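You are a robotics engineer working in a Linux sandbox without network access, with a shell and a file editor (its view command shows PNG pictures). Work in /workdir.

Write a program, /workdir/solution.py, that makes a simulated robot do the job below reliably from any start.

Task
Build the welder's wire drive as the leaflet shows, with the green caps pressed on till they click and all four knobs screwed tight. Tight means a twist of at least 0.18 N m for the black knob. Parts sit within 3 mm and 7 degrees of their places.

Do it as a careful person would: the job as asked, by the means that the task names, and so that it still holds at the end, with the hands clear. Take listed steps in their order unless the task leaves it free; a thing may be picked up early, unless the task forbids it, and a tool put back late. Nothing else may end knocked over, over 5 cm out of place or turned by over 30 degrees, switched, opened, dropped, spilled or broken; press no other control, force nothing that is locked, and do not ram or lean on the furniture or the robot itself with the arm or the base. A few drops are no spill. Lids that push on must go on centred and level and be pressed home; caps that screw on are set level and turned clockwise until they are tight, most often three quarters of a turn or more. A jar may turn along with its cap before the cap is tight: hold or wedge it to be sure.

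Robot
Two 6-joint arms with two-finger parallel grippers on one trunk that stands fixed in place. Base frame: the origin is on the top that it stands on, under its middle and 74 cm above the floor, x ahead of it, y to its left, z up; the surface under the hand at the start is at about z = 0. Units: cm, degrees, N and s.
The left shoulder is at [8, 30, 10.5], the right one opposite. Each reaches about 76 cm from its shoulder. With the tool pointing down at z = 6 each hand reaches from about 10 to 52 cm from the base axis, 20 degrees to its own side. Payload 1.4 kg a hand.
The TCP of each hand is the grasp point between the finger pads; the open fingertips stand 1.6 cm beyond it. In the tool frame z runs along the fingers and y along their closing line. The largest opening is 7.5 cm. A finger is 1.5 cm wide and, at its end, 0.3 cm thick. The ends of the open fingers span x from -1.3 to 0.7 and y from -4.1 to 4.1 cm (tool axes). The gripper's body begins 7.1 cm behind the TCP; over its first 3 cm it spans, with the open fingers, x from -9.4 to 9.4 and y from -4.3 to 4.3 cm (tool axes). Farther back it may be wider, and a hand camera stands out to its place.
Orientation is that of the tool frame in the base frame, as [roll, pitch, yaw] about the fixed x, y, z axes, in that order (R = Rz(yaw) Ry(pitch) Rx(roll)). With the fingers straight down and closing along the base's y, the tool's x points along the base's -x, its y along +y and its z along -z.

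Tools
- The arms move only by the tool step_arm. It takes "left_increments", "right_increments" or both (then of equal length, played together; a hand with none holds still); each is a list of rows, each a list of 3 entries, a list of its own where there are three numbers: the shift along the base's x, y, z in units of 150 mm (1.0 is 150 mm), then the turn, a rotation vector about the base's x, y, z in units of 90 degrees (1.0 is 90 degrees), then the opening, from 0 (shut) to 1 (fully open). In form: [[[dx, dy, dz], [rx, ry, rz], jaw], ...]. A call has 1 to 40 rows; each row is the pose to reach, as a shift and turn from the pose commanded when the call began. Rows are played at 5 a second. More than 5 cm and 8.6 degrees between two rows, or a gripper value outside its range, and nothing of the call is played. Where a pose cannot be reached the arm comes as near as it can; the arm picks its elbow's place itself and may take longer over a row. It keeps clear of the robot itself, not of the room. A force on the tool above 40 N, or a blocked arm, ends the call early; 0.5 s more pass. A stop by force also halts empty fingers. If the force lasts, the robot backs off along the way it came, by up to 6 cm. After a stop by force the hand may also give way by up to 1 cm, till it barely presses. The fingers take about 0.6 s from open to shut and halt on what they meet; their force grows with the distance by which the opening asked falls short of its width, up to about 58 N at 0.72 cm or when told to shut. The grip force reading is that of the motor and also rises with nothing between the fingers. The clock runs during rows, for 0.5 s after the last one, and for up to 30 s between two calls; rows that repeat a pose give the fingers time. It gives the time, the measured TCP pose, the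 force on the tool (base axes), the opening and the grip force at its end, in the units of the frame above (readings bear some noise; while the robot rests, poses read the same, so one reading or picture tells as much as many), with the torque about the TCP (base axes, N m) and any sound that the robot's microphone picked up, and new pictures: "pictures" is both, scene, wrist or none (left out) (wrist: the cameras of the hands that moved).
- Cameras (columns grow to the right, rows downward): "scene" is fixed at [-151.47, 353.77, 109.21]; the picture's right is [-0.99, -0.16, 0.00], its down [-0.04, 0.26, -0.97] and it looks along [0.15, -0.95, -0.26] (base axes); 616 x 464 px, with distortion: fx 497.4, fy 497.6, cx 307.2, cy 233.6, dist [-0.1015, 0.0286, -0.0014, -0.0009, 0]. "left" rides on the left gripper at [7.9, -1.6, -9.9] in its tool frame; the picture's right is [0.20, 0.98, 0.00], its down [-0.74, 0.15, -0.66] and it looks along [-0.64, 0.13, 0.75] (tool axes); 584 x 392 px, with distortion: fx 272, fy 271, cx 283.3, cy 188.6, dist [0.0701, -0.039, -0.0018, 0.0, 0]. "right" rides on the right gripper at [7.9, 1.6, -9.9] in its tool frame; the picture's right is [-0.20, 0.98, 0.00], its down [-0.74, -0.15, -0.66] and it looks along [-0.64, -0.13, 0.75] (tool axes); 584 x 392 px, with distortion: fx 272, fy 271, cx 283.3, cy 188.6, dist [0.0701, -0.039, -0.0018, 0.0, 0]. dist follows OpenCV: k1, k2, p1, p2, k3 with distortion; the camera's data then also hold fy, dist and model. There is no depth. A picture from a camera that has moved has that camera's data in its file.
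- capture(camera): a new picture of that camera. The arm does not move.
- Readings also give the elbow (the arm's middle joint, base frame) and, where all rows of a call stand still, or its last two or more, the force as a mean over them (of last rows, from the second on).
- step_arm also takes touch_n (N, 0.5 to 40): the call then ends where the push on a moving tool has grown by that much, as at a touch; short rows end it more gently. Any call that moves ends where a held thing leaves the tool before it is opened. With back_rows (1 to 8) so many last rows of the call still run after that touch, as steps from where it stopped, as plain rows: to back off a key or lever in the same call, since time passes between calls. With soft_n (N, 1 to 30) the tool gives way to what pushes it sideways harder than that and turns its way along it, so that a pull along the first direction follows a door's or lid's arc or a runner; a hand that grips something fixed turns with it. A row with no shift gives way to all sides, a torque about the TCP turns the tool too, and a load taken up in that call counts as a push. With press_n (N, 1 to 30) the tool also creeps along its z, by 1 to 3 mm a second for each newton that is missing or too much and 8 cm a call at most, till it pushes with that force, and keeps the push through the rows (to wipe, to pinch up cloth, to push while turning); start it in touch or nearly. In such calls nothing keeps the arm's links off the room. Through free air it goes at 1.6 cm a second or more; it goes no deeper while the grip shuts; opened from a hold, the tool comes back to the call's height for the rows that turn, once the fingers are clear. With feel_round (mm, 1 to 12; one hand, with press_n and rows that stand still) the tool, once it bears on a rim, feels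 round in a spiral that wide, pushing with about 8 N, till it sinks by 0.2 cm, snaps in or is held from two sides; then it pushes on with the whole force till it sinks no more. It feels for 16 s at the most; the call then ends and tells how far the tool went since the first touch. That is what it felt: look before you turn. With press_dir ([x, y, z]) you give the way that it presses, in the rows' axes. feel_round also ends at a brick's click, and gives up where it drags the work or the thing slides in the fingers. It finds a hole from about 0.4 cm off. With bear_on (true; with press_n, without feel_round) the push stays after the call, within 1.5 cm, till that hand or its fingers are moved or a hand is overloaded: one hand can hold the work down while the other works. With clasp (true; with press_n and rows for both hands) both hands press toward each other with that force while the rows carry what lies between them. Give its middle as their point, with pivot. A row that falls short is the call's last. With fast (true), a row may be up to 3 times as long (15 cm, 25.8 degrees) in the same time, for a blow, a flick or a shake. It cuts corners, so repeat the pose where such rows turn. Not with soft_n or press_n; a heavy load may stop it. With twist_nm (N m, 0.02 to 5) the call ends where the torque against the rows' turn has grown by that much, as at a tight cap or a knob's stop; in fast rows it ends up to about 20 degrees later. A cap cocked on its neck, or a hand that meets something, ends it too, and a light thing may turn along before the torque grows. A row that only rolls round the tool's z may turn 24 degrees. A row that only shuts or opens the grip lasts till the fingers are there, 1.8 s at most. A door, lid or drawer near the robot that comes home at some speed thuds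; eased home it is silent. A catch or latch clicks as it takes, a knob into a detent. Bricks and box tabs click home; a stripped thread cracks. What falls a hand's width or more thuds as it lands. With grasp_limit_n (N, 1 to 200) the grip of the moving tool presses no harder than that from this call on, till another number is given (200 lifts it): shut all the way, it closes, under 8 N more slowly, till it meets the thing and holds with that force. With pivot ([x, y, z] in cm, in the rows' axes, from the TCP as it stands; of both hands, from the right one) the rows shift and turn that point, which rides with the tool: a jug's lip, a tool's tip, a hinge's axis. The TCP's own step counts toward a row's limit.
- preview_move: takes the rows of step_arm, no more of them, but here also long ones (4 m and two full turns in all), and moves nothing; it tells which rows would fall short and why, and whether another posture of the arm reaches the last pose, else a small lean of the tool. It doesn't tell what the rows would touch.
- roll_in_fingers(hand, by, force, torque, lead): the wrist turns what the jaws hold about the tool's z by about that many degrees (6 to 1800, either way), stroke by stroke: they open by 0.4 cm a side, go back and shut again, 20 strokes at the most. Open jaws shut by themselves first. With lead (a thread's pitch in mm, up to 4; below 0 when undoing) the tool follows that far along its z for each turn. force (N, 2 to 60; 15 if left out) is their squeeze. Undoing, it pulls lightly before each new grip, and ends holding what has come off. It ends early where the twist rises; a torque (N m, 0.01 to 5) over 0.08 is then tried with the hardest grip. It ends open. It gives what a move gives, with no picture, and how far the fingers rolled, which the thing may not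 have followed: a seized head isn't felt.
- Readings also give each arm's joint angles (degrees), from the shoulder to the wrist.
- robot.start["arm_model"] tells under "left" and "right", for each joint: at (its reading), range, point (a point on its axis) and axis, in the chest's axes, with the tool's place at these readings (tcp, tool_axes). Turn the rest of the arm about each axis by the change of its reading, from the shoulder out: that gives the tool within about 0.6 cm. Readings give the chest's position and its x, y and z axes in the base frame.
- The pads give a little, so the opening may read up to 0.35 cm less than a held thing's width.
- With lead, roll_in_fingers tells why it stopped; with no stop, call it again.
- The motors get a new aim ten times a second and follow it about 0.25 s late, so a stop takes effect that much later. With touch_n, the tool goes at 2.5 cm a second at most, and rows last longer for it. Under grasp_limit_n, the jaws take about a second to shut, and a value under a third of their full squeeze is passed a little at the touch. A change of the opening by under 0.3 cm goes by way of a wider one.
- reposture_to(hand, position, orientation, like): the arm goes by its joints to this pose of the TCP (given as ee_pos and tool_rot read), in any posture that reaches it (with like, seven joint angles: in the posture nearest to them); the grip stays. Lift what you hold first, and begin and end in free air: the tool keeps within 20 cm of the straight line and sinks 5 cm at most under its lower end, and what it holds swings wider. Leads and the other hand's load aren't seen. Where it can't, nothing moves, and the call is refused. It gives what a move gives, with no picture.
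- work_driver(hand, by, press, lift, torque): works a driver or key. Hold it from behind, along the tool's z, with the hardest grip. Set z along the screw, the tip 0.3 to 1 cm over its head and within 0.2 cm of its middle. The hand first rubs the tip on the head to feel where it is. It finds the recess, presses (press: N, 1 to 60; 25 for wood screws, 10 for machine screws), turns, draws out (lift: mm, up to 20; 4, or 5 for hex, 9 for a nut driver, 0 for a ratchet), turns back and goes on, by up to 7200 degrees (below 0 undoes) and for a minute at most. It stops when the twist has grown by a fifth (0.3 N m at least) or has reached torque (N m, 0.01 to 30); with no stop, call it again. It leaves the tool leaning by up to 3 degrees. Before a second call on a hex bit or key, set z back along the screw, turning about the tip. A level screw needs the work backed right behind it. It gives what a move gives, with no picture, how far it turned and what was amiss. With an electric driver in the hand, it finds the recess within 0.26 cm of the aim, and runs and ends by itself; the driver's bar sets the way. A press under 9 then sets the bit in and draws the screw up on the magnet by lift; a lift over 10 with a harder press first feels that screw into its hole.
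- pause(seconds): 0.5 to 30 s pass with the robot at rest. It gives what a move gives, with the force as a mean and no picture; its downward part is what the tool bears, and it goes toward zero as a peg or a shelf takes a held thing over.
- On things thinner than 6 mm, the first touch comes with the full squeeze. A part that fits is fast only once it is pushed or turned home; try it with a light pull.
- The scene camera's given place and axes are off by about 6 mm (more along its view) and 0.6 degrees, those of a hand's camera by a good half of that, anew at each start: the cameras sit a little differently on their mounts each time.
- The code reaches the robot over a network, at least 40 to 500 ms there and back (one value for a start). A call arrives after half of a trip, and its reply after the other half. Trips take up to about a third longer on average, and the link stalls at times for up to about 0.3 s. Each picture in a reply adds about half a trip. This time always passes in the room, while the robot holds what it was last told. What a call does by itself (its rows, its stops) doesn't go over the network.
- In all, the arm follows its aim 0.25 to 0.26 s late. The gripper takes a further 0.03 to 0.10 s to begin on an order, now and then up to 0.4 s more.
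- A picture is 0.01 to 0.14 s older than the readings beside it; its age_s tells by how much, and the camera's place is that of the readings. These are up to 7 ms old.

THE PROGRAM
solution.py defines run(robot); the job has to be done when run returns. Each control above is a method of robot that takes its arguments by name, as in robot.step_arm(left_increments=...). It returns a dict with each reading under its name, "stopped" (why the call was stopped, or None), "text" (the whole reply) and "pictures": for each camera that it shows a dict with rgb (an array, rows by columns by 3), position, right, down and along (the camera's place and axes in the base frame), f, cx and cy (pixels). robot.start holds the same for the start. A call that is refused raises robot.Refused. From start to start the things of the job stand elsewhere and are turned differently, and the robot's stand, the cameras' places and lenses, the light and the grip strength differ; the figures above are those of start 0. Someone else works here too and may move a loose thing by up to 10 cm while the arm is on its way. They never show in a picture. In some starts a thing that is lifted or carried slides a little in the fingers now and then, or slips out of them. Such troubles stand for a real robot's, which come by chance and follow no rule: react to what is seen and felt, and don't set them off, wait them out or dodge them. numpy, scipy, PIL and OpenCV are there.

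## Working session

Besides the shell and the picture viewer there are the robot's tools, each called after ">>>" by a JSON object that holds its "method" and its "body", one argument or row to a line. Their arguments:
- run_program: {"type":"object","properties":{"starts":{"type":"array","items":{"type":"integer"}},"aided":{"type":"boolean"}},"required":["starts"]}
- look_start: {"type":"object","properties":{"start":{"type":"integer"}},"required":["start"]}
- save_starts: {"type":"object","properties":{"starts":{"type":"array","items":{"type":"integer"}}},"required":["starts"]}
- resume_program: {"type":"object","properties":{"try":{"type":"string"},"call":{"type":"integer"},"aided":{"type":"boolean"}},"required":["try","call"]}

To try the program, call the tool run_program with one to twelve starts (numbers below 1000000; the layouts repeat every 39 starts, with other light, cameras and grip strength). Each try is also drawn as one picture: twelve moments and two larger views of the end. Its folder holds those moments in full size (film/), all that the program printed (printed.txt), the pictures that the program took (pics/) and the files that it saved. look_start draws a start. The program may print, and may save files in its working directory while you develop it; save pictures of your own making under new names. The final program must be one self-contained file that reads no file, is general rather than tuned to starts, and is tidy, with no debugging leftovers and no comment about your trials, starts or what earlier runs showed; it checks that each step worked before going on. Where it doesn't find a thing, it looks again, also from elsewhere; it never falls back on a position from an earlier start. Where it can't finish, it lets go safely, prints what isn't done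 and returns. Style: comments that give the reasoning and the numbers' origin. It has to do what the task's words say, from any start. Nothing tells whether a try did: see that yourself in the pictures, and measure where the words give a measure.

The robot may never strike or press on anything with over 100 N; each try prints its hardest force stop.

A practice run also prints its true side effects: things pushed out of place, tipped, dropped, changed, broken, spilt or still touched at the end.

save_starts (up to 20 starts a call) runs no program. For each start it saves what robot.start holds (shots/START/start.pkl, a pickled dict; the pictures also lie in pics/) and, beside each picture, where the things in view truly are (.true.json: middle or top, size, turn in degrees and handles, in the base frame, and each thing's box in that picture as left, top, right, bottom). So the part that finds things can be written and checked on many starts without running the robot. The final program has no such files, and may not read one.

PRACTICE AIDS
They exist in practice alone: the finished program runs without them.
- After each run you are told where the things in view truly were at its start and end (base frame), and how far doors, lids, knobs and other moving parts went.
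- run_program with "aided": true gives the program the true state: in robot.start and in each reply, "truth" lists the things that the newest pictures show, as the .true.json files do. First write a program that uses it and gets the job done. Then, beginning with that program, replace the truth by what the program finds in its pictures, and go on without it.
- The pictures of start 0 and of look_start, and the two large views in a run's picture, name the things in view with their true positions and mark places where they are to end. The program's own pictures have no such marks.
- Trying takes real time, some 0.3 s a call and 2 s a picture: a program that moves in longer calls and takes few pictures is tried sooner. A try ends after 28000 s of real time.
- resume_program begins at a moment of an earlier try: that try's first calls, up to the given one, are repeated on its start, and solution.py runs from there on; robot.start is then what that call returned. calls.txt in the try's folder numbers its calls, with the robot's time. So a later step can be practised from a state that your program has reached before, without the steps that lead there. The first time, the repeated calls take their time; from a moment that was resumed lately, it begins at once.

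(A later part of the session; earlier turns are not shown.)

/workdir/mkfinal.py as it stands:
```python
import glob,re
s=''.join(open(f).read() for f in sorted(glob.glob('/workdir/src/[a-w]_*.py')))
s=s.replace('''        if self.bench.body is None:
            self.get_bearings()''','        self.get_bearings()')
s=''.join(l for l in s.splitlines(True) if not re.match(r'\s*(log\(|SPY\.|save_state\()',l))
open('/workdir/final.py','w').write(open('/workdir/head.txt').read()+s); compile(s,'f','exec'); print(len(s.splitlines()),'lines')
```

```bash
cd /workdir && cp -r src src_049 && python mkfinal.py && cp final.py solution.py && python -m py_compile solution.py && wc -l solution.py && head -60 solution.py
```

```text
2498 lines
2506 solution.py
"""Build the welder's wire drive.

The hand cameras find the drive's body, and its known shape calibrates each arm. They then map the table and find
the parts. In the leaflet's order each part is picked up, measured in the fingers, lowered into its seat and checked
in a picture. Where need be it is first raked nearer, or set upright or passed to the other hand by way of the table.
Caps are pressed until they click and knobs are turned until they stand the twist. After any setback the robot looks
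again and plans anew. At the end it looks over the drive once more and parks its arms.
"""
import collections
import contextlib
import copy
import functools
import itertools
import os
import re

os.environ.setdefault("OPENBLAS_NUM_THREADS", "1")  # the matrices are small, so threads would only wait for each other

import cv2
import numpy as np
from scipy import ndimage
from scipy.optimize import least_squares
from scipy.spatial import ConvexHull
from scipy.spatial.distance import cdist
from scipy.spatial.transform import Rotation

cv2.setNumThreads(1)

# ----------------------------------------------------------------------------
# Rigid motions. Lengths are in cm, angles in degrees, poses are 4 x 4 arrays or stacks of them.
# ----------------------------------------------------------------------------
X, Y, Z = np.eye(3)
DOWN = np.diag([-1.0, 1.0, -1.0])  # fingers down, the camera on the robot's side


def unit(v):
    v = np.asarray(v, float)
    return v / np.maximum(np.linalg.norm(v, axis=-1, keepdims=True), 1e-12)


def norm(v):
    return float(np.linalg.norm(v))


def rot(axis, degrees=1.0):
    return cv2.Rodrigues(np.radians(degrees) * np.asarray(axis, float))[0]


def rotvec(R):
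    return Rotation.from_matrix(R[..., :3, :3]).as_rotvec(degrees=True)


def pose(R=None, p=(0, 0, 0)):
    T = np.eye(4)
    if R is not None:
        T[:3, :3] = R
    T[:3, 3] = p
    return T
```

>>> {"method": "run_program", "body": {
  "starts": [219,220,222,223,228,229,230,231,232,233,235,237]
}}

```text
start 219: the program ran to its end; ended at 2229 s after 1361 calls; force stops 0; side effects: none; picture: runs/049_start219/film.png
truly, at the start (base frame, cm): grooved steel roller middle [45.7, 14.6, 1.5], turned -91.0 degrees; blue pressure arm middle [37.3, 8.1, 2.6], turned -5.0 degrees; red tensioner middle [33.1, 13.5, 1.9], turned -46.0 degrees; black pressure roller middle [41.5, 26.0, 0.6], turned -17.0 degrees; red tensioner middle [43.7, -36.0, 1.9], turned -21.0 degrees; yellow wire guide middle [41.2, -42.8, 2.3], turned -72.0 degrees; brass pinion middle [52.1, 11.2, 1.2], turned -62.0 degrees; orange middle guide middle [47.3, -14.8, 1.4], turned 138.0 degrees; green axle cap middle [36.4, 23.6, 0.7], turned 28.0 degrees; green axle cap middle [35.5, -53.9, 0.7], turned 63.0 degrees; black knob middle [45.4, -55.1, 0.9], turned 17.0 degrees; drive parts board middle [34.5, -40.0, 0.5], turned -90.0 degrees; wire drive body middle [33.5, -15.0, 4.9], turned -90.0 degrees; contact tip box middle [53.5, 40.0, 1.4], turned -90.0 degrees; drive parts board middle [34.5, 10.0, 0.5], turned -90.0 degrees; leaflet middle [60.6, -15.0, 13.3], turned -90.0 degrees
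truly, at the end (base frame, cm): white drive gear middle [29.3, -11.4, 6.8], turned -75.0 degrees; grooved steel roller middle [29.3, -11.4, 8.0], turned -179.0 degrees; blue pressure arm middle [34.3, -8.9, 7.9], turned -125.0 degrees; red tensioner middle [36.8, -11.4, 7.2], turned -90.0 degrees; black pressure roller middle [32.7, -18.5, 8.0], turned -178.0 degrees; yellow wire guide middle [31.2, -7.4, 7.6], turned -92.0 degrees; white drive gear middle [29.2, -18.6, 6.8], turned 32.0 degrees; grooved steel roller middle [29.2, -18.6, 8.0], turned -7.0 degrees; blue pressure arm middle [34.3, -21.0, 7.9], turned 123.0 degrees; red tensioner middle [36.9, -18.6, 7.2], turned -90.0 degrees; black pressure roller middle [32.6, -11.2, 8.0], turned -155.0 degrees; yellow wire guide middle [31.2, -22.6, 7.6], turned 90.0 degrees; brass pinion middle [26.8, -15.0, 7.4], turned -174.0 degrees; orange middle guide middle [31.2, -15.0, 7.6], turned -90.0 degrees; green axle cap middle [32.6, -11.2, 9.4], turned -48.0 degrees; black knob middle [29.3, -11.4, 9.6], turned -58.0 degrees
truly, parts that move: brown carton left bottom flap turns from 90 (shut) to 0 (open) degrees: 0 at the start, 0 to 0 on the way, 0 at the end; brown carton left wall turns from 90 (shut) to 0 (open) degrees: 2 at the start, 2 to 2 on the way, 2 at the end; brown carton back bottom flap turns from 90 (shut) to 0 (open) degrees: 0 at the start, 0 to 0 on the way, 0 at the end; brown carton back wall turns from 90 (shut) to 0 (open) degrees: 178 at the start, 178 to 178 on the way, 178 at the end; brown carton left top flap turns from 90 (shut) to 0 (open) degrees: 0 at the start, 0 to 0 on the way, 0 at the end; brown carton back top flap turns from 90 (shut) to 0 (open) degrees: 0 at the start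, 0 to 0 on the way, 0 at the end
Setback: the pinion is not where it was.
Setback: the steel does not go in.
A knob is tight: 0.31 N m after 6.1 turns.
A knob is tight: 0.35 N m after 6.0 turns.
A knob is tight: 0.31 N m after 6.1 turns.
A knob is tight: 0.29 N m after 6.0 turns.
The wire drive is built.

start 220: the program ran to its end; ended at 1854 s after 1135 calls; force stops 0; side effects: none; picture: runs/049_start220/film.png
truly, at the start (base frame, cm): white drive gear middle [24.5, -10.0, 1.5], turned -13.0 degrees; blue pressure arm middle [47.5, 31.6, 2.6], turned 176.0 degrees; red tensioner middle [39.0, 27.8, 1.9], turned 174.0 degrees; yellow wire guide middle [46.2, 43.0, 0.6], turned 2.0 degrees; blue pressure arm middle [24.4, -34.6, 1.7], turned 14.0 degrees; red tensioner middle [35.1, -34.3, 1.0], turned 70.0 degrees; brass pinion middle [38.4, 39.3, 2.1], turned -81.0 degrees; green axle cap middle [52.4, 36.3, 0.7], turned 26.0 degrees; black knob middle [42.6, -21.7, 1.8], turned 8.0 degrees; black knob middle [35.5, -22.3, 1.8], turned -49.0 degrees; drive parts board middle [34.5, 30.0, 0.5], turned -90.0 degrees; drive parts board middle [34.5, -20.0, 0.5], turned -90.0 degrees; red tape gun middle [50.9, -45.0, 2.9], turned 0.0 degrees; wire drive body middle [33.5, 5.0, 4.9], turned -90.0 degrees; leaflet middle [62.7, 6.9, 13.3], turned -92.0 degrees; contact tip box middle [53.5, 60.0, 1.4], turned -90.0 degrees
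truly, at the end (base frame, cm): white drive gear middle [29.3, 8.7, 6.8], turned -31.0 degrees; grooved steel roller middle [29.3, 8.7, 8.0], turned 64.0 degrees; blue pressure arm middle [34.3, 11.1, 7.9], turned -124.0 degrees; red tensioner middle [36.8, 8.6, 7.2], turned -89.0 degrees; black pressure roller middle [32.7, 8.8, 8.0], turned 167.0 degrees; yellow wire guide middle [31.2, 12.6, 7.6], turned -90.0 degrees; white drive gear middle [29.3, 1.5, 6.8], turned 135.0 degrees; grooved steel roller middle [29.3, 1.4, 8.0], turned -117.0 degrees; blue pressure arm middle [34.2, -1.0, 7.9], turned 123.0 degrees; red tensioner middle [36.8, 1.4, 7.2], turned -91.0 degrees; black pressure roller middle [32.6, 1.4, 8.0], turned 38.0 degrees; yellow wire guide middle [31.2, -2.6, 7.6], turned 90.0 degrees; brass pinion middle [26.8, 5.1, 7.4], turned -133.0 degrees; orange middle guide middle [31.1, 5.1, 7.6], turned -90.0 degrees; green axle cap middle [32.7, 8.7, 9.4], turned -9.0 degrees; black knob middle [35.7, 13.2, 9.5], turned 155.0 degrees
truly, parts that move: brown carton left bottom flap turns from 90 (shut) to 0 (open) degrees: 0 at the start, 0 to 0 on the way, 0 at the end; brown carton back bottom flap turns from 90 (shut) to 0 (open) degrees: 0 at the start, 0 to 0 on the way, 0 at the end
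Setback: the fingers missed the yellow.
Setback: the yellow is not where it was.
A knob is tight: 0.35 N m after 6.1 turns.
A knob is tight: 0.31 N m after 6.1 turns.
A knob is tight: 0.35 N m after 6.0 turns.
A knob is tight: 0.34 N m after 6.1 turns.
The wire drive is built.

start 222: the program ran to its end; ended at 2714 s after 1335 calls; force stops 0; side effects: none; picture: runs/049_start222/film.png
truly, at the start (base frame, cm): white drive gear middle [36.9, 33.6, 1.5], turned -76.0 degrees; blue pressure arm middle [25.8, 46.8, 1.7], turned -1.0 degrees; black pressure roller middle [44.1, 29.1, 1.5], turned 141.0 degrees; blue pressure arm middle [51.1, -21.2, 1.7], turned 63.0 degrees; red tensioner middle [46.1, -13.6, 1.9], turned 83.0 degrees; brass pinion middle [29.0, 31.5, 2.1], turned 97.0 degrees; orange middle guide middle [45.0, -30.9, 2.3], turned -102.0 degrees; green axle cap middle [54.2, 30.9, 0.7], turned -94.0 degrees; black knob middle [48.6, 8.2, 0.9], turned 112.0 degrees; black knob middle [42.1, -7.2, 1.3], turned 175.0 degrees; drive parts board middle [34.5, 30.0, 0.5], turned -90.0 degrees; drive parts board middle [34.5, -20.0, 0.5], turned -90.0 degrees; red tape gun middle [50.9, -45.0, 2.9], turned 0.0 degrees; wire drive body middle [33.5, 5.0, 4.9], turned -90.0 degrees; leaflet middle [62.5, 5.0, 13.3], turned -90.0 degrees; contact tip box middle [53.5, 60.0, 1.4], turned -90.0 degrees
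truly, at the end (base frame, cm): white drive gear middle [29.3, 8.6, 6.8], turned -179.0 degrees; grooved steel roller middle [29.3, 8.6, 8.0], turned 12.0 degrees; blue pressure arm middle [34.3, 11.0, 7.9], turned -121.0 degrees; red tensioner middle [36.8, 8.6, 7.2], turned -90.0 degrees; black pressure roller middle [32.8, 8.6, 8.0], turned 122.0 degrees; yellow wire guide middle [31.2, 12.6, 7.6], turned -90.0 degrees; white drive gear middle [29.3, 1.4, 6.8], turned 75.0 degrees; grooved steel roller middle [29.3, 1.4, 8.0], turned 39.0 degrees; blue pressure arm middle [34.4, -1.0, 7.9], turned 119.0 degrees; red tensioner middle [36.8, 1.4, 7.2], turned -91.0 degrees; black pressure roller middle [32.9, 1.6, 8.0], turned 62.0 degrees; yellow wire guide middle [31.1, -2.6, 7.6], turned 90.0 degrees; brass pinion middle [26.8, 5.0, 7.4], turned 45.0 degrees; orange middle guide middle [31.1, 5.0, 7.6], turned -90.0 degrees; green axle cap middle [32.8, 8.5, 9.4], turned -167.0 degrees; black knob middle [29.3, 8.6, 9.6], turned -90.0 degrees
truly, parts that move: brown carton left top flap turns from 90 (shut) to 0 (open) degrees: 0 at the start, 0 to 0 on the way, 0 at the end; brown carton left bottom flap turns from 90 (shut) to 0 (open) degrees: 0 at the start, 0 to 0 on the way, 0 at the end; brown carton left wall turns from 90 (shut) to 0 (open) degrees: 2 at the start, 2 to 2 on the way, 2 at the end
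Setback: the fingers missed the yellow.
Setback: the fingers missed the yellow.
A knob is tight: 0.57 N m after 6.0 turns.
A knob is tight: 0.30 N m after 6.0 turns.
A knob is tight: 0.35 N m after 6.1 turns.
Setback: the fingers missed the knob.
Setback: the knob is not where it was.
Setback: the knob does not sit right.
A knob is tight: 0.32 N m after 17.7 turns.
The wire drive is built.

start 223: the program ran to its end; ended at 2091 s after 1069 calls; force stops 0; side effects: none; picture: runs/049_start223/film.png
truly, at the start (base frame, cm): grooved steel roller middle [42.5, 27.1, 0.6], turned -102.0 degrees; yellow wire guide middle [35.1, 24.3, 0.6], turned 144.0 degrees; white drive gear middle [30.0, -54.5, 0.6], turned -159.0 degrees; grooved steel roller middle [29.0, -35.3, 1.5], turned -179.0 degrees; blue pressure arm middle [37.1, -45.4, 2.6], turned 57.0 degrees; red tensioner middle [52.2, -46.1, 1.0], turned -96.0 degrees; black pressure roller middle [44.3, -50.9, 1.5], turned 178.0 degrees; yellow wire guide middle [31.6, -28.0, 1.4], turned -176.0 degrees; brass pinion middle [59.1, 13.9, 1.2], turned -77.0 degrees; black knob middle [48.2, -17.3, 0.9], turned -41.0 degrees; drive parts board middle [34.5, -40.0, 0.5], turned -90.0 degrees; contact tip box middle [53.5, 40.0, 1.4], turned -90.0 degrees; drive parts board middle [34.5, 10.0, 0.5], turned -90.0 degrees; gas nozzle box middle [61.5, 40.0, 1.8], turned -90.0 degrees; drive roller box middle [69.5, 40.0, 1.6], turned -90.0 degrees; orange spatter blanket middle [24.5, 58.9, 2.3], its own corners [[22.6, 60.0, 0.1], [19.7, 45.6, 2.7], [24.0, 57.9, 6.7], [31.9, 74.5, 0.6]], 24% lying open
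truly, at the end (base frame, cm): white drive gear middle [29.3, -11.4, 6.8], turned -15.0 degrees; grooved steel roller middle [29.3, -11.4, 8.0], turned 168.0 degrees; blue pressure arm middle [34.3, -9.0, 7.9], turned -121.0 degrees; red tensioner middle [36.8, -11.4, 7.2], turned -89.0 degrees; black pressure roller middle [32.8, -11.4, 8.0], turned -128.0 degrees; yellow wire guide middle [31.2, -7.4, 7.6], turned -90.0 degrees; white drive gear middle [29.3, -18.6, 6.8], turned -105.0 degrees; grooved steel roller middle [29.2, -18.6, 8.0], turned -91.0 degrees; blue pressure arm middle [34.3, -20.9, 7.9], turned 121.0 degrees; red tensioner middle [36.8, -18.6, 7.2], turned -90.0 degrees; black pressure roller middle [32.8, -18.5, 8.0], turned -169.0 degrees; yellow wire guide middle [31.2, -22.6, 7.6], turned 90.0 degrees; brass pinion middle [26.7, -15.0, 7.4], turned -147.0 degrees; orange middle guide middle [31.2, -15.0, 7.6], turned -91.0 degrees; green axle cap middle [32.8, -11.4, 9.4], turned 148.0 degrees; black knob middle [29.3, -11.4, 9.6], turned 106.0 degrees
truly, parts that move: brown carton back bottom flap turns from 90 (shut) to 0 (open) degrees: 0 at the start, 0 to 0 on the way, 0 at the end; brown carton back wall turns from 90 (shut) to 0 (open) degrees: 178 at the start, 178 to 178 on the way, 178 at the end; brown carton left wall turns from 90 (shut) to 0 (open) degrees: 2 at the start, 2 to 2 on the way, 2 at the end; brown carton left bottom flap turns from 90 (shut) to 0 (open) degrees: 0 at the start, 0 to 0 on the way, 0 at the end; brown carton left top flap turns from 90 (shut) to 0 (open) degrees: 0 at the start, 0 to 0 on the way, 0 at the end; brown carton back top flap turns from 90 (shut) to 0 (open) degrees: 0 at the start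, 0 to 0 on the way, 0 at the end
A knob is tight: 0.49 N m after 6.0 turns.
A knob is tight: 0.46 N m after 6.1 turns.
A knob is tight: 0.33 N m after 6.1 turns.
A knob is tight: 0.35 N m after 6.1 turns.
The wire drive is built.

start 228: the program ran to its end; ended at 2050 s after 1077 calls; force stops 0; side effects: none; picture: runs/049_start228/film.png
truly, at the start (base frame, cm): white drive gear middle [18.6, -24.4, 0.6], turned 69.0 degrees; grooved steel roller middle [42.4, 6.9, 0.6], turned -154.0 degrees; grooved steel roller middle [27.5, -69.5, 1.5], turned 157.0 degrees; blue pressure arm middle [22.9, -51.1, 2.6], turned 118.0 degrees; yellow wire guide middle [47.6, -30.9, 1.4], turned -113.0 degrees; green axle cap middle [35.1, -57.7, 1.6], turned -112.0 degrees; black knob middle [46.4, -67.0, 1.8], turned 63.0 degrees; black knob middle [49.4, -51.5, 1.2], turned -158.0 degrees; contact tip box middle [53.5, 20.0, 1.4], turned -90.0 degrees; drive parts board middle [34.5, -60.0, 0.5], turned -90.0 degrees; orange spatter blanket middle [24.5, 38.9, 2.3], its own corners [[22.6, 40.0, 0.1], [19.7, 25.6, 2.7], [24.0, 37.9, 6.7], [31.9, 54.5, 0.6]], 24% lying open; gas nozzle box middle [61.5, 20.0, 1.8], turned -90.0 degrees; blanket weight middle [32.4, 58.5, 2.3], turned -90.0 degrees; wire drive body middle [33.5, -35.0, 4.9], turned -90.0 degrees; drive roller box middle [69.5, 20.0, 1.6], turned -90.0 degrees; red blanket tray middle [58.0, 55.0, 1.5], turned -90.0 degrees
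truly, at the end (base frame, cm): wire drive body middle [33.5, -35.0, 4.9], turned -90.0 degrees; orange spatter blanket middle [24.5, 38.9, 2.3], its own corners [[22.6, 40.0, 0.1], [19.7, 25.6, 2.7], [24.0, 37.9, 6.7], [31.9, 54.5, 0.6]], 24% lying open; leaflet middle [62.5, -35.0, 13.3], turned -90.0 degrees
Setback: the tensioner is not where it was.
Setback: the steel is not in the fingers as it should be.
The steel has slipped out of the fingers.
Setback: the right arm was stopped on its way: stopped in row 9 (right hand): the held thing left the tool; the commanded pose is now the measured one.
The steel has slipped out of the fingers.
A knob is tight: 0.31 N m after 6.1 turns.
A knob is tight: 0.35 N m after 6.1 turns.
A knob is tight: 0.50 N m after 6.0 turns.
A knob is tight: 0.41 N m after 6.1 turns.
The wire drive is built.

start 229: the program ran to its end; ended at 2275 s after 1238 calls; force stops 0; side effects: none; picture: runs/049_start229/film.png
truly, at the start (base frame, cm): grooved steel roller middle [47.1, 7.9, 1.5], turned -7.0 degrees; blue pressure arm middle [18.0, 21.7, 1.7], turned 27.0 degrees; yellow wire guide middle [34.8, 16.5, 2.3], turned 162.0 degrees; white drive gear middle [38.7, -41.8, 1.5], turned -168.0 degrees; grooved steel roller middle [35.8, -54.2, 0.6], turned -147.0 degrees; blue pressure arm middle [46.7, -38.4, 2.6], turned 22.0 degrees; brass pinion middle [41.8, 24.5, 1.2], turned 4.0 degrees; orange middle guide middle [32.7, -46.0, 2.3], turned -116.0 degrees; black knob middle [41.6, 8.0, 1.8], turned -151.0 degrees; black knob middle [42.2, 17.9, 1.8], turned 22.0 degrees; drive parts board middle [34.5, -40.0, 0.5], turned -90.0 degrees; wire drive body middle [33.5, -15.0, 4.9], turned -90.0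 degrees; contact tip box middle [53.5, 40.0, 1.4], turned -90.0 degrees; drive parts board middle [34.5, 10.0, 0.5], turned -90.0 degrees; gas nozzle box middle [61.5, 40.0, 1.8], turned -90.0 degrees; leaflet middle [62.9, -13.0, 13.3], turned -90.0 degrees
truly, at the end (base frame, cm): white drive gear middle [29.4, -11.4, 6.8], turned 121.0 degrees; grooved steel roller middle [29.3, -11.4, 8.0], turned -33.0 degrees; blue pressure arm middle [34.3, -8.9, 7.9], turned -124.0 degrees; red tensioner middle [36.8, -18.6, 7.2], turned -90.0 degrees; black pressure roller middle [32.6, -11.3, 8.0], turned -117.0 degrees; yellow wire guide middle [31.2, -7.4, 7.6], turned -90.0 degrees; white drive gear middle [29.4, -18.6, 6.8], turned -120.0 degrees; grooved steel roller middle [29.3, -18.5, 8.0], turned -112.0 degrees; blue pressure arm middle [34.3, -21.1, 7.9], turned 124.0 degrees; red tensioner middle [36.8, -11.4, 7.2], turned -89.0 degrees; black pressure roller middle [32.6, -18.7, 8.0], turned -41.0 degrees; yellow wire guide middle [31.2, -22.6, 7.6], turned 91.0 degrees; brass pinion middle [26.8, -15.0, 7.4], turned -131.0 degrees; orange middle guide middle [31.2, -15.0, 7.6], turned -90.0 degrees; green axle cap middle [32.6, -11.2, 9.4], turned 80.0 degrees; black knob middle [29.3, -18.6, 9.6], turned 105.0 degrees
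truly, parts that move: brown carton left bottom flap turns from 90 (shut) to 0 (open) degrees: 0 at the start, 0 to 0 on the way, 0 at the end; brown carton back bottom flap turns from 90 (shut) to 0 (open) degrees: 0 at the start, 0 to 0 on the way, 0 at the end
A knob is tight: 0.31 N m after 6.1 turns.
Setback: the knob does not go in.
A knob is tight: 0.35 N m after 6.0 turns.
Setback: the knob does not go in.
A knob is tight: 0.36 N m after 6.0 turns.
A knob is tight: 0.29 N m after 6.1 turns.
The wire drive is built.

start 230: the program ran to its end; ended at 1783 s after 1000 calls; force stops 0; side effects: none; picture: runs/049_start230/film.png
truly, at the start (base frame, cm): white drive gear middle [31.7, 35.6, 0.6], turned -58.0 degrees; blue pressure arm middle [44.4, 21.5, 2.6], turned -18.0 degrees; red tensioner middle [47.8, 6.5, 1.0], turned 106.0 degrees; yellow wire guide middle [46.8, -10.6, 1.4], turned -99.0 degrees; white drive gear middle [30.2, -36.8, 1.5], turned -171.0 degrees; grooved steel roller middle [32.6, -29.2, 1.5], turned -21.0 degrees; black pressure roller middle [37.0, -44.4, 0.6], turned -113.0 degrees; brass pinion middle [49.8, 29.6, 1.7], turned 38.0 degrees; black knob middle [35.4, 21.6, 1.8], turned 170.0 degrees; green axle cap middle [41.0, -31.4, 1.6], turned 84.0 degrees; black knob middle [54.6, -28.4, 0.9], turned 160.0 degrees; drive parts board middle [34.5, -30.0, 0.5], turned -90.0 degrees; drive parts board middle [34.5, 20.0, 0.5], turned -90.0 degrees; contact tip box middle [53.5, 50.0, 1.4], turned -90.0 degrees; wire drive body middle [33.5, -5.0, 4.9], turned -90.0 degrees; red tape gun middle [50.9, -55.0, 2.9], turned 0.0 degrees
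truly, at the end (base frame, cm): white drive gear middle [29.3, -1.3, 6.8], turned 90.0 degrees; grooved steel roller middle [29.3, -1.4, 8.0], turned -139.0 degrees; blue pressure arm middle [34.3, 1.1, 7.9], turned -123.0 degrees; red tensioner middle [36.8, -1.4, 7.2], turned -90.0 degrees; black pressure roller middle [32.7, -1.3, 8.0], turned -124.0 degrees; yellow wire guide middle [31.2, 2.6, 7.6], turned -92.0 degrees; white drive gear middle [29.2, -8.6, 6.8], turned -45.0 degrees; grooved steel roller middle [29.3, -8.5, 8.0], turned 55.0 degrees; blue pressure arm middle [34.3, -10.9, 7.9], turned 121.0 degrees; red tensioner middle [36.8, -8.6, 7.2], turned -90.0 degrees; black pressure roller middle [32.8, -8.4, 8.0], turned -109.0 degrees; yellow wire guide middle [31.2, -12.5, 7.6], turned 90.0 degrees; brass pinion middle [26.8, -5.0, 7.4], turned -6.0 degrees; orange middle guide middle [31.2, -5.0, 7.6], turned 90.0 degrees; green axle cap middle [32.7, -1.3, 9.4], turned -111.0 degrees; black knob middle [35.7, 3.2, 9.5], turned 160.0 degrees
A knob is tight: 0.47 N m after 6.0 turns.
A knob is tight: 0.29 N m after 6.0 turns.
A knob is tight: 0.32 N m after 6.1 turns.
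A knob is tight: 0.50 N m after 6.1 turns.
The wire drive is built.

start 231: the program ran to its end; ended at 1821 s after 1755 calls; force stops 0; side effects: none; picture: runs/049_start231/film.png
truly, at the start (base frame, cm): white drive gear middle [29.1, 36.7, 0.6], turned 97.0 degrees; grooved steel roller middle [38.3, 19.7, 1.5], turned 126.0 degrees; blue pressure arm middle [43.8, 12.9, 2.6], turned 1.0 degrees; red tensioner middle [11.1, 16.1, 1.0], turned 149.0 degrees; black pressure roller middle [52.0, 27.8, 0.6], turned 69.0 degrees; white drive gear middle [33.2, -31.3, 1.5], turned -25.0 degrees; grooved steel roller middle [56.4, -35.2, 0.6], turned 68.0 degrees; blue pressure arm middle [42.9, -30.0, 2.6], turned 28.0 degrees; yellow wire guide middle [45.5, -20.1, 2.3], turned -32.0 degrees; orange middle guide middle [47.4, -6.1, 1.4], turned -109.0 degrees; green axle cap middle [45.3, 37.2, 0.7], turned -77.0 degrees; black knob middle [51.8, 34.1, 0.9], turned -120.0 degrees; drive parts board middle [34.5, -30.0, 0.5], turned -90.0 degrees; drive parts board middle [34.5, 20.0, 0.5], turned -90.0 degrees; contact tip box middle [53.5, 50.0, 1.4], turned -90.0 degrees; wire drive body middle [33.5, -5.0, 4.9], turned -90.0 degrees
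truly, at the end (base frame, cm): white drive gear middle [29.2, -1.4, 6.8], turned -120.0 degrees; grooved steel roller middle [29.2, -1.4, 8.0], turned 77.0 degrees; blue pressure arm middle [34.3, 1.1, 7.9], turned -123.0 degrees; red tensioner middle [36.8, -1.4, 7.2], turned -89.0 degrees; black pressure roller middle [32.7, -1.3, 8.0], turned 56.0 degrees; yellow wire guide middle [31.2, 2.6, 7.6], turned -90.0 degrees; white drive gear middle [29.3, -8.6, 6.8], turned -165.0 degrees; grooved steel roller middle [29.3, -8.6, 8.0], turned 157.0 degrees; blue pressure arm middle [34.3, -11.0, 7.9], turned 123.0 degrees; red tensioner middle [36.8, -8.6, 7.2], turned -91.0 degrees; black pressure roller middle [32.7, -8.6, 8.0], turned -69.0 degrees; yellow wire guide middle [31.2, -12.5, 7.6], turned 90.0 degrees; brass pinion middle [26.7, -5.0, 7.4], turned -119.0 degrees; orange middle guide middle [31.2, -5.0, 7.6], turned -91.0 degrees; green axle cap middle [32.8, -1.3, 9.4], turned -126.0 degrees; black knob middle [29.3, -1.4, 9.6], turned 150.0 degrees
truly, parts that move: brown carton left bottom flap turns from 90 (shut) to 0 (open) degrees: 0 at the start, 0 to 0 on the way, 0 at the end; brown carton back bottom flap turns from 90 (shut) to 0 (open) degrees: 0 at the start, 0 to 0 on the way, 0 at the end; brown carton front bottom flap turns from 90 (shut) to 0 (open) degrees: 0 at the start, 0 to 0 on the way, 0 at the end
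Setback: the pinion is not where it was.
A knob is tight: 0.30 N m after 6.0 turns.
A knob is tight: 0.35 N m after 6.0 turns.
A knob is tight: 0.33 N m after 6.1 turns.
A knob is tight: 0.32 N m after 6.1 turns.
The wire drive is built.

start 232: the program ran to its end; ended at 2399 s after 1721 calls; force stops 0; side effects: none; picture: runs/049_start232/film.png
truly, at the start (base frame, cm): white drive gear middle [23.4, 25.8, 0.6], turned 4.0 degrees; grooved steel roller middle [43.0, 25.3, 0.6], turned -56.0 degrees; blue pressure arm middle [24.8, 1.2, 2.6], turned -147.0 degrees; red tensioner middle [53.7, 22.0, 1.0], turned -114.0 degrees; black pressure roller middle [46.4, 7.2, 1.5], turned 48.0 degrees; yellow wire guide middle [47.6, -4.3, 1.4], turned 177.0 degrees; white drive gear middle [34.1, -32.1, 1.5], turned 55.0 degrees; blue pressure arm middle [43.9, -25.3, 1.0], turned 0.0 degrees; brass pinion middle [39.3, 14.7, 2.1], turned 134.0 degrees; black knob middle [36.8, -41.5, 1.8], turned 45.0 degrees; drive parts board middle [34.5, -40.0, 0.5], turned -90.0 degrees; wire drive body middle [33.5, -15.0, 4.9], turned -90.0 degrees; contact tip box middle [53.5, 40.0, 1.4], turned -90.0 degrees; drive parts board middle [34.5, 10.0, 0.5], turned -90.0 degrees; gas nozzle box middle [61.5, 40.0, 1.8], turned -90.0 degrees; leaflet middle [61.9, -11.4, 13.3], turned -90.0 degrees
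truly, at the end (base frame, cm): white drive gear middle [29.3, -18.7, 6.8], turned 165.0 degrees; grooved steel roller middle [29.2, -11.4, 8.0], turned -116.0 degrees; blue pressure arm middle [34.2, -9.0, 7.9], turned -123.0 degrees; red tensioner middle [36.8, -18.6, 7.2], turned -91.0 degrees; black pressure roller middle [32.6, -11.4, 8.0], turned -60.0 degrees; yellow wire guide middle [31.2, -7.4, 7.6], turned -90.0 degrees; white drive gear middle [29.2, -11.4, 6.8], turned 180.0 degrees; grooved steel roller middle [29.2, -18.6, 8.0], turned -71.0 degrees; blue pressure arm middle [34.3, -21.0, 7.9], turned 123.0 degrees; red tensioner middle [36.8, -11.4, 7.2], turned -90.0 degrees; black pressure roller middle [32.7, -18.6, 8.0], turned -37.0 degrees; yellow wire guide middle [31.2, -22.6, 7.6], turned 90.0 degrees; brass pinion middle [26.7, -15.0, 7.4], turned 30.0 degrees; orange middle guide middle [31.2, -15.0, 7.6], turned 90.0 degrees; green axle cap middle [32.6, -11.4, 9.4], turned -158.0 degrees; black knob middle [29.3, -11.4, 9.6], turned 0.0 degrees
Setback: the gear is not where it was.
Setback: the steel is not in the fingers as it should be.
The steel has slipped out of the fingers.
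Setback: the roller does not go in.
A knob is tight: 0.38 N m after 6.0 turns.
A knob is tight: 0.36 N m after 6.1 turns.
A knob is tight: 0.34 N m after 6.0 turns.
A knob is tight: 0.33 N m after 6.1 turns.
The wire drive is built.

start 233: the program ran to its end; ended at 1704 s after 1003 calls; force stops 0; side effects: none; picture: runs/049_start233/film.png
truly, at the start (base frame, cm): white drive gear middle [29.7, 16.8, 1.5], turned 55.0 degrees; grooved steel roller middle [48.4, 26.9, 0.6], turned 125.0 degrees; blue pressure arm middle [38.3, 18.2, 2.6], turned -2.0 degrees; red tensioner middle [37.5, 11.9, 1.9], turned -179.0 degrees; blue pressure arm middle [43.6, -41.8, 2.6], turned -129.0 degrees; red tensioner middle [37.2, -52.5, 1.1], turned 50.0 degrees; brass pinion middle [16.5, 22.8, 1.2], turned -65.0 degrees; orange middle guide middle [47.8, -14.9, 1.4], turned -111.0 degrees; green axle cap middle [41.5, 25.1, 0.7], turned 123.0 degrees; black knob middle [47.9, -6.8, 0.9], turned 123.0 degrees; black knob middle [36.6, -39.0, 1.8], turned 147.0 degrees; drive parts board middle [34.3, -39.8, 0.5], turned -92.0 degrees; wire drive body middle [33.5, -15.0, 4.9], turned -90.0 degrees; contact tip box middle [53.5, 40.0, 1.4], turned -90.0 degrees; drive parts board middle [34.5, 10.0, 0.5], turned -90.0 degrees; gas nozzle box middle [61.5, 40.0, 1.8], turned -90.0 degrees
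truly, at the end (base frame, cm): white drive gear middle [29.3, -18.6, 6.8], turned 74.0 degrees; grooved steel roller middle [29.3, -18.6, 8.0], turned 164.0 degrees; blue pressure arm middle [34.3, -8.9, 7.9], turned -125.0 degrees; red tensioner middle [36.8, -11.4, 7.2], turned -90.0 degrees; black pressure roller middle [32.6, -11.2, 8.0], turned 5.0 degrees; yellow wire guide middle [31.2, -22.6, 7.6], turned 89.0 degrees; white drive gear middle [29.4, -11.4, 6.8], turned -180.0 degrees; grooved steel roller middle [29.3, -11.4, 8.0], turned 24.0 degrees; blue pressure arm middle [34.2, -21.0, 7.9], turned 124.0 degrees; red tensioner middle [36.9, -18.6, 7.2], turned -90.0 degrees; black pressure roller middle [32.6, -18.6, 8.0], turned 64.0 degrees; yellow wire guide middle [31.2, -7.4, 7.6], turned -90.0 degrees; brass pinion middle [26.8, -15.0, 7.4], turned -170.0 degrees; orange middle guide middle [31.2, -15.0, 7.6], turned -90.0 degrees; green axle cap middle [32.6, -11.2, 9.4], turned -31.0 degrees; black knob middle [29.3, -11.4, 9.6], turned 179.0 degrees
Setback: the steel is not in the fingers as it should be.
The steel has slipped out of the fingers.
A knob is tight: 0.32 N m after 6.1 turns.
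A knob is tight: 0.46 N m after 6.0 turns.
A knob is tight: 0.35 N m after 6.0 turns.
Setback: no free way for the right arm.
A knob is tight: 0.34 N m after 6.1 turns.
The wire drive is built.

start 235: the program ran to its end; ended at 1816 s after 1034 calls; force stops 0; side effects: none; picture: runs/049_start235/film.png
truly, at the start (base frame, cm): white drive gear middle [17.1, 44.1, 0.6], turned 146.0 degrees; grooved steel roller middle [43.7, 46.7, 0.6], turned -70.0 degrees; blue pressure arm middle [29.1, 43.0, 2.2], turned -85.0 degrees; red tensioner middle [32.7, 28.9, 1.9], turned -5.0 degrees; black pressure roller middle [34.8, 46.5, 0.6], turned 143.0 degrees; yellow wire guide middle [50.7, 29.9, 0.6], turned 87.0 degrees; white drive gear middle [30.3, 19.7, 1.5], turned -81.0 degrees; grooved steel roller middle [32.8, -23.7, 1.5], turned 18.0 degrees; red tensioner middle [44.4, -34.8, 1.0], turned 113.0 degrees; yellow wire guide middle [51.6, -33.5, 1.4], turned 177.0 degrees; brass pinion middle [46.4, 10.3, 1.2], turned 179.0 degrees; green axle cap middle [39.6, 21.5, 1.6], turned -122.0 degrees; black knob middle [50.9, 36.9, 1.3], turned -88.0 degrees; black knob middle [47.7, 4.1, 0.9], turned -48.0 degrees; green axle cap middle [32.6, -30.9, 1.6], turned 165.0 degrees; black knob middle [39.8, -18.8, 1.8], turned 116.0 degrees
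truly, at the end (base frame, cm): white drive gear middle [29.3, 1.4, 6.8], turned -15.0 degrees; grooved steel roller middle [29.3, 8.6, 8.0], turned 171.0 degrees; blue pressure arm middle [34.3, 11.1, 7.9], turned -124.0 degrees; red tensioner middle [36.8, 8.6, 7.2], turned -89.0 degrees; black pressure roller middle [32.7, 1.4, 8.0], turned 67.0 degrees; yellow wire guide middle [31.1, 12.6, 7.6], turned -90.0 degrees; white drive gear middle [29.3, 8.6, 6.8], turned -90.0 degrees; grooved steel roller middle [29.2, 1.4, 8.0], turned 20.0 degrees; blue pressure arm middle [34.3, -1.0, 7.9], turned 123.0 degrees; red tensioner middle [36.8, 1.4, 7.2], turned -90.0 degrees; black pressure roller middle [32.6, 8.8, 8.0], turned 141.0 degrees; yellow wire guide middle [31.1, -2.6, 7.6], turned 91.0 degrees; brass pinion middle [26.7, 5.0, 7.4], turned 176.0 degrees; orange middle guide middle [31.2, 5.1, 7.6], turned 90.0 degrees; green axle cap middle [32.7, 8.7, 9.4], turned -169.0 degrees; black knob middle [29.3, 1.4, 9.6], turned 60.0 degrees
truly, parts that move: brown carton back bottom flap turns from 90 (shut) to 0 (open) degrees: 0 at the start, 0 to 0 on the way, 0 at the end
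A knob is tight: 0.33 N m after 6.0 turns.
A knob is tight: 0.32 N m after 6.1 turns.
A knob is tight: 0.29 N m after 6.1 turns.
A knob is tight: 0.32 N m after 6.0 turns.
The wire drive is built.

start 237: the program ran to its end; ended at 2048 s after 1239 calls; force stops 0; side effects: none; picture: runs/049_start237/film.png
truly, at the start (base frame, cm): blue pressure arm middle [48.9, -8.7, 1.7], turned -94.0 degrees; red tensioner middle [41.4, 12.0, 1.9], turned 159.0 degrees; blue pressure arm middle [43.6, -51.3, 2.3], turned -60.0 degrees; black pressure roller middle [52.1, -54.7, 0.6], turned 34.0 degrees; orange middle guide middle [46.8, -22.0, 1.4], turned -37.0 degrees; black knob middle [47.5, 13.0, 1.8], turned -42.0 degrees; green axle cap middle [30.9, -41.2, 1.6], turned 117.0 degrees; black knob middle [48.4, -17.0, 0.9], turned -117.0 degrees; drive parts board middle [34.1, -39.3, 0.5], turned -85.0 degrees; wire drive body middle [33.5, -15.0, 4.9], turned -90.0 degrees; contact tip box middle [53.5, 40.0, 1.4], turned -90.0 degrees; drive parts board middle [34.5, 10.0, 0.5], turned -90.0 degrees; gas nozzle box middle [61.5, 40.0, 1.8], turned -90.0 degrees; leaflet middle [62.5, -15.0, 13.3], turned -90.0 degrees; drive roller box middle [69.5, 40.0, 1.6], turned -90.0 degrees; orange spatter blanket middle [24.5, 58.9, 2.3], its own corners [[22.6, 60.0, 0.1], [19.7, 45.6, 2.7], [24.0, 57.9, 6.7], [31.9, 74.5, 0.6]], 24% lying open
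truly, at the end (base frame, cm): white drive gear middle [29.3, -11.4, 6.8], turned -30.0 degrees; grooved steel roller middle [29.3, -11.4, 8.0], turned -73.0 degrees; blue pressure arm middle [34.3, -8.9, 7.9], turned -121.0 degrees; red tensioner middle [36.8, -11.4, 7.2], turned -90.0 degrees; black pressure roller middle [32.8, -11.4, 8.0], turned -56.0 degrees; yellow wire guide middle [31.2, -22.5, 7.6], turned 90.0 degrees; white drive gear middle [29.3, -18.5, 6.8], turned -30.0 degrees; grooved steel roller middle [29.3, -18.6, 8.0], turned -8.0 degrees; blue pressure arm middle [34.3, -21.0, 7.9], turned 123.0 degrees; red tensioner middle [36.8, -18.5, 7.2], turned -90.0 degrees; black pressure roller middle [32.6, -18.5, 8.0], turned 49.0 degrees; yellow wire guide middle [31.2, -7.4, 7.6], turned -91.0 degrees; brass pinion middle [26.7, -15.0, 7.4], turned 6.0 degrees; orange middle guide middle [31.2, -15.0, 7.6], turned 90.0 degrees; green axle cap middle [32.9, -11.4, 9.4], turned -27.0 degrees; black knob middle [29.3, -18.6, 9.6], turned 151.0 degrees
Setback: the steel does not go in.
A knob is tight: 0.30 N m after 6.1 turns.
A knob is tight: 0.32 N m after 6.1 turns.
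A knob is tight: 0.29 N m after 6.1 turns.
A knob is tight: 0.34 N m after 6.0 turns.
The wire drive is built.
```

```bash
cd /workdir && cat fin.py && python fin.py 4 049_start222 049_start228 && ls runs/049_start222 && ls runs/049_start222/pics | tail -8
```

```text
"""fin.py 'RUN*' k: the last k wrist pictures of each run"""
import sys,glob,cv2,numpy as np,os
rows=[]
for d in sorted(sum([glob.glob('runs/'+p) for p in sys.argv[2:]],[])):
    F=sorted([f for f in glob.glob(d+'/pics/*.png') if 'scene' not in f],key=lambda f:int(os.path.basename(f).split('_')[0]))[-int(sys.argv[1]):]
    for f in F:
        im=np.ascontiguousarray((255*(cv2.imread(f)/255.)**.75).astype('uint8')[::-1,::-1][110:,60:524]); cv2.putText(im,d.split('start')[1],(2,16),0,.6,(0,0,255),2); rows.append(im)
while len(rows)%4: rows.append(0*rows[0])
cv2.imwrite('pics/m.png',np.vstack([np.hstack(rows[i:i+4]) for i in range(0,len(rows),4)]))
calls.txt
film
film.png
pics
printed.txt
solution.py
935_left.json
935_left.png
942_left.json
942_left.png
947_left.json
947_left.png
949_left.json
949_left.png
```

```bash
cd /workdir && for d in runs/049_*; do echo $d $(grep -ci -E "click|snap" $d/calls.txt) $(grep -ci -E "thud|crack" $d/calls.txt); done; tail -5 runs/049_start222/calls.txt | cut -c1-300
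```

```text
runs/049_start219 0 0
runs/049_start220 0 0
runs/049_start222 0 0
runs/049_start223 0 0
runs/049_start228 0 0
runs/049_start229 0 0
runs/049_start230 0 0
runs/049_start231 0 0
runs/049_start232 0 0
runs/049_start233 0 0
runs/049_start235 0 0
runs/049_start237 0 0
1331 2695.8 s capture
1332 2702.6 s step_arm
1333 2707.6 s step_arm
1334 2708.0 s capture
1335 2713.8 s step_arm
```

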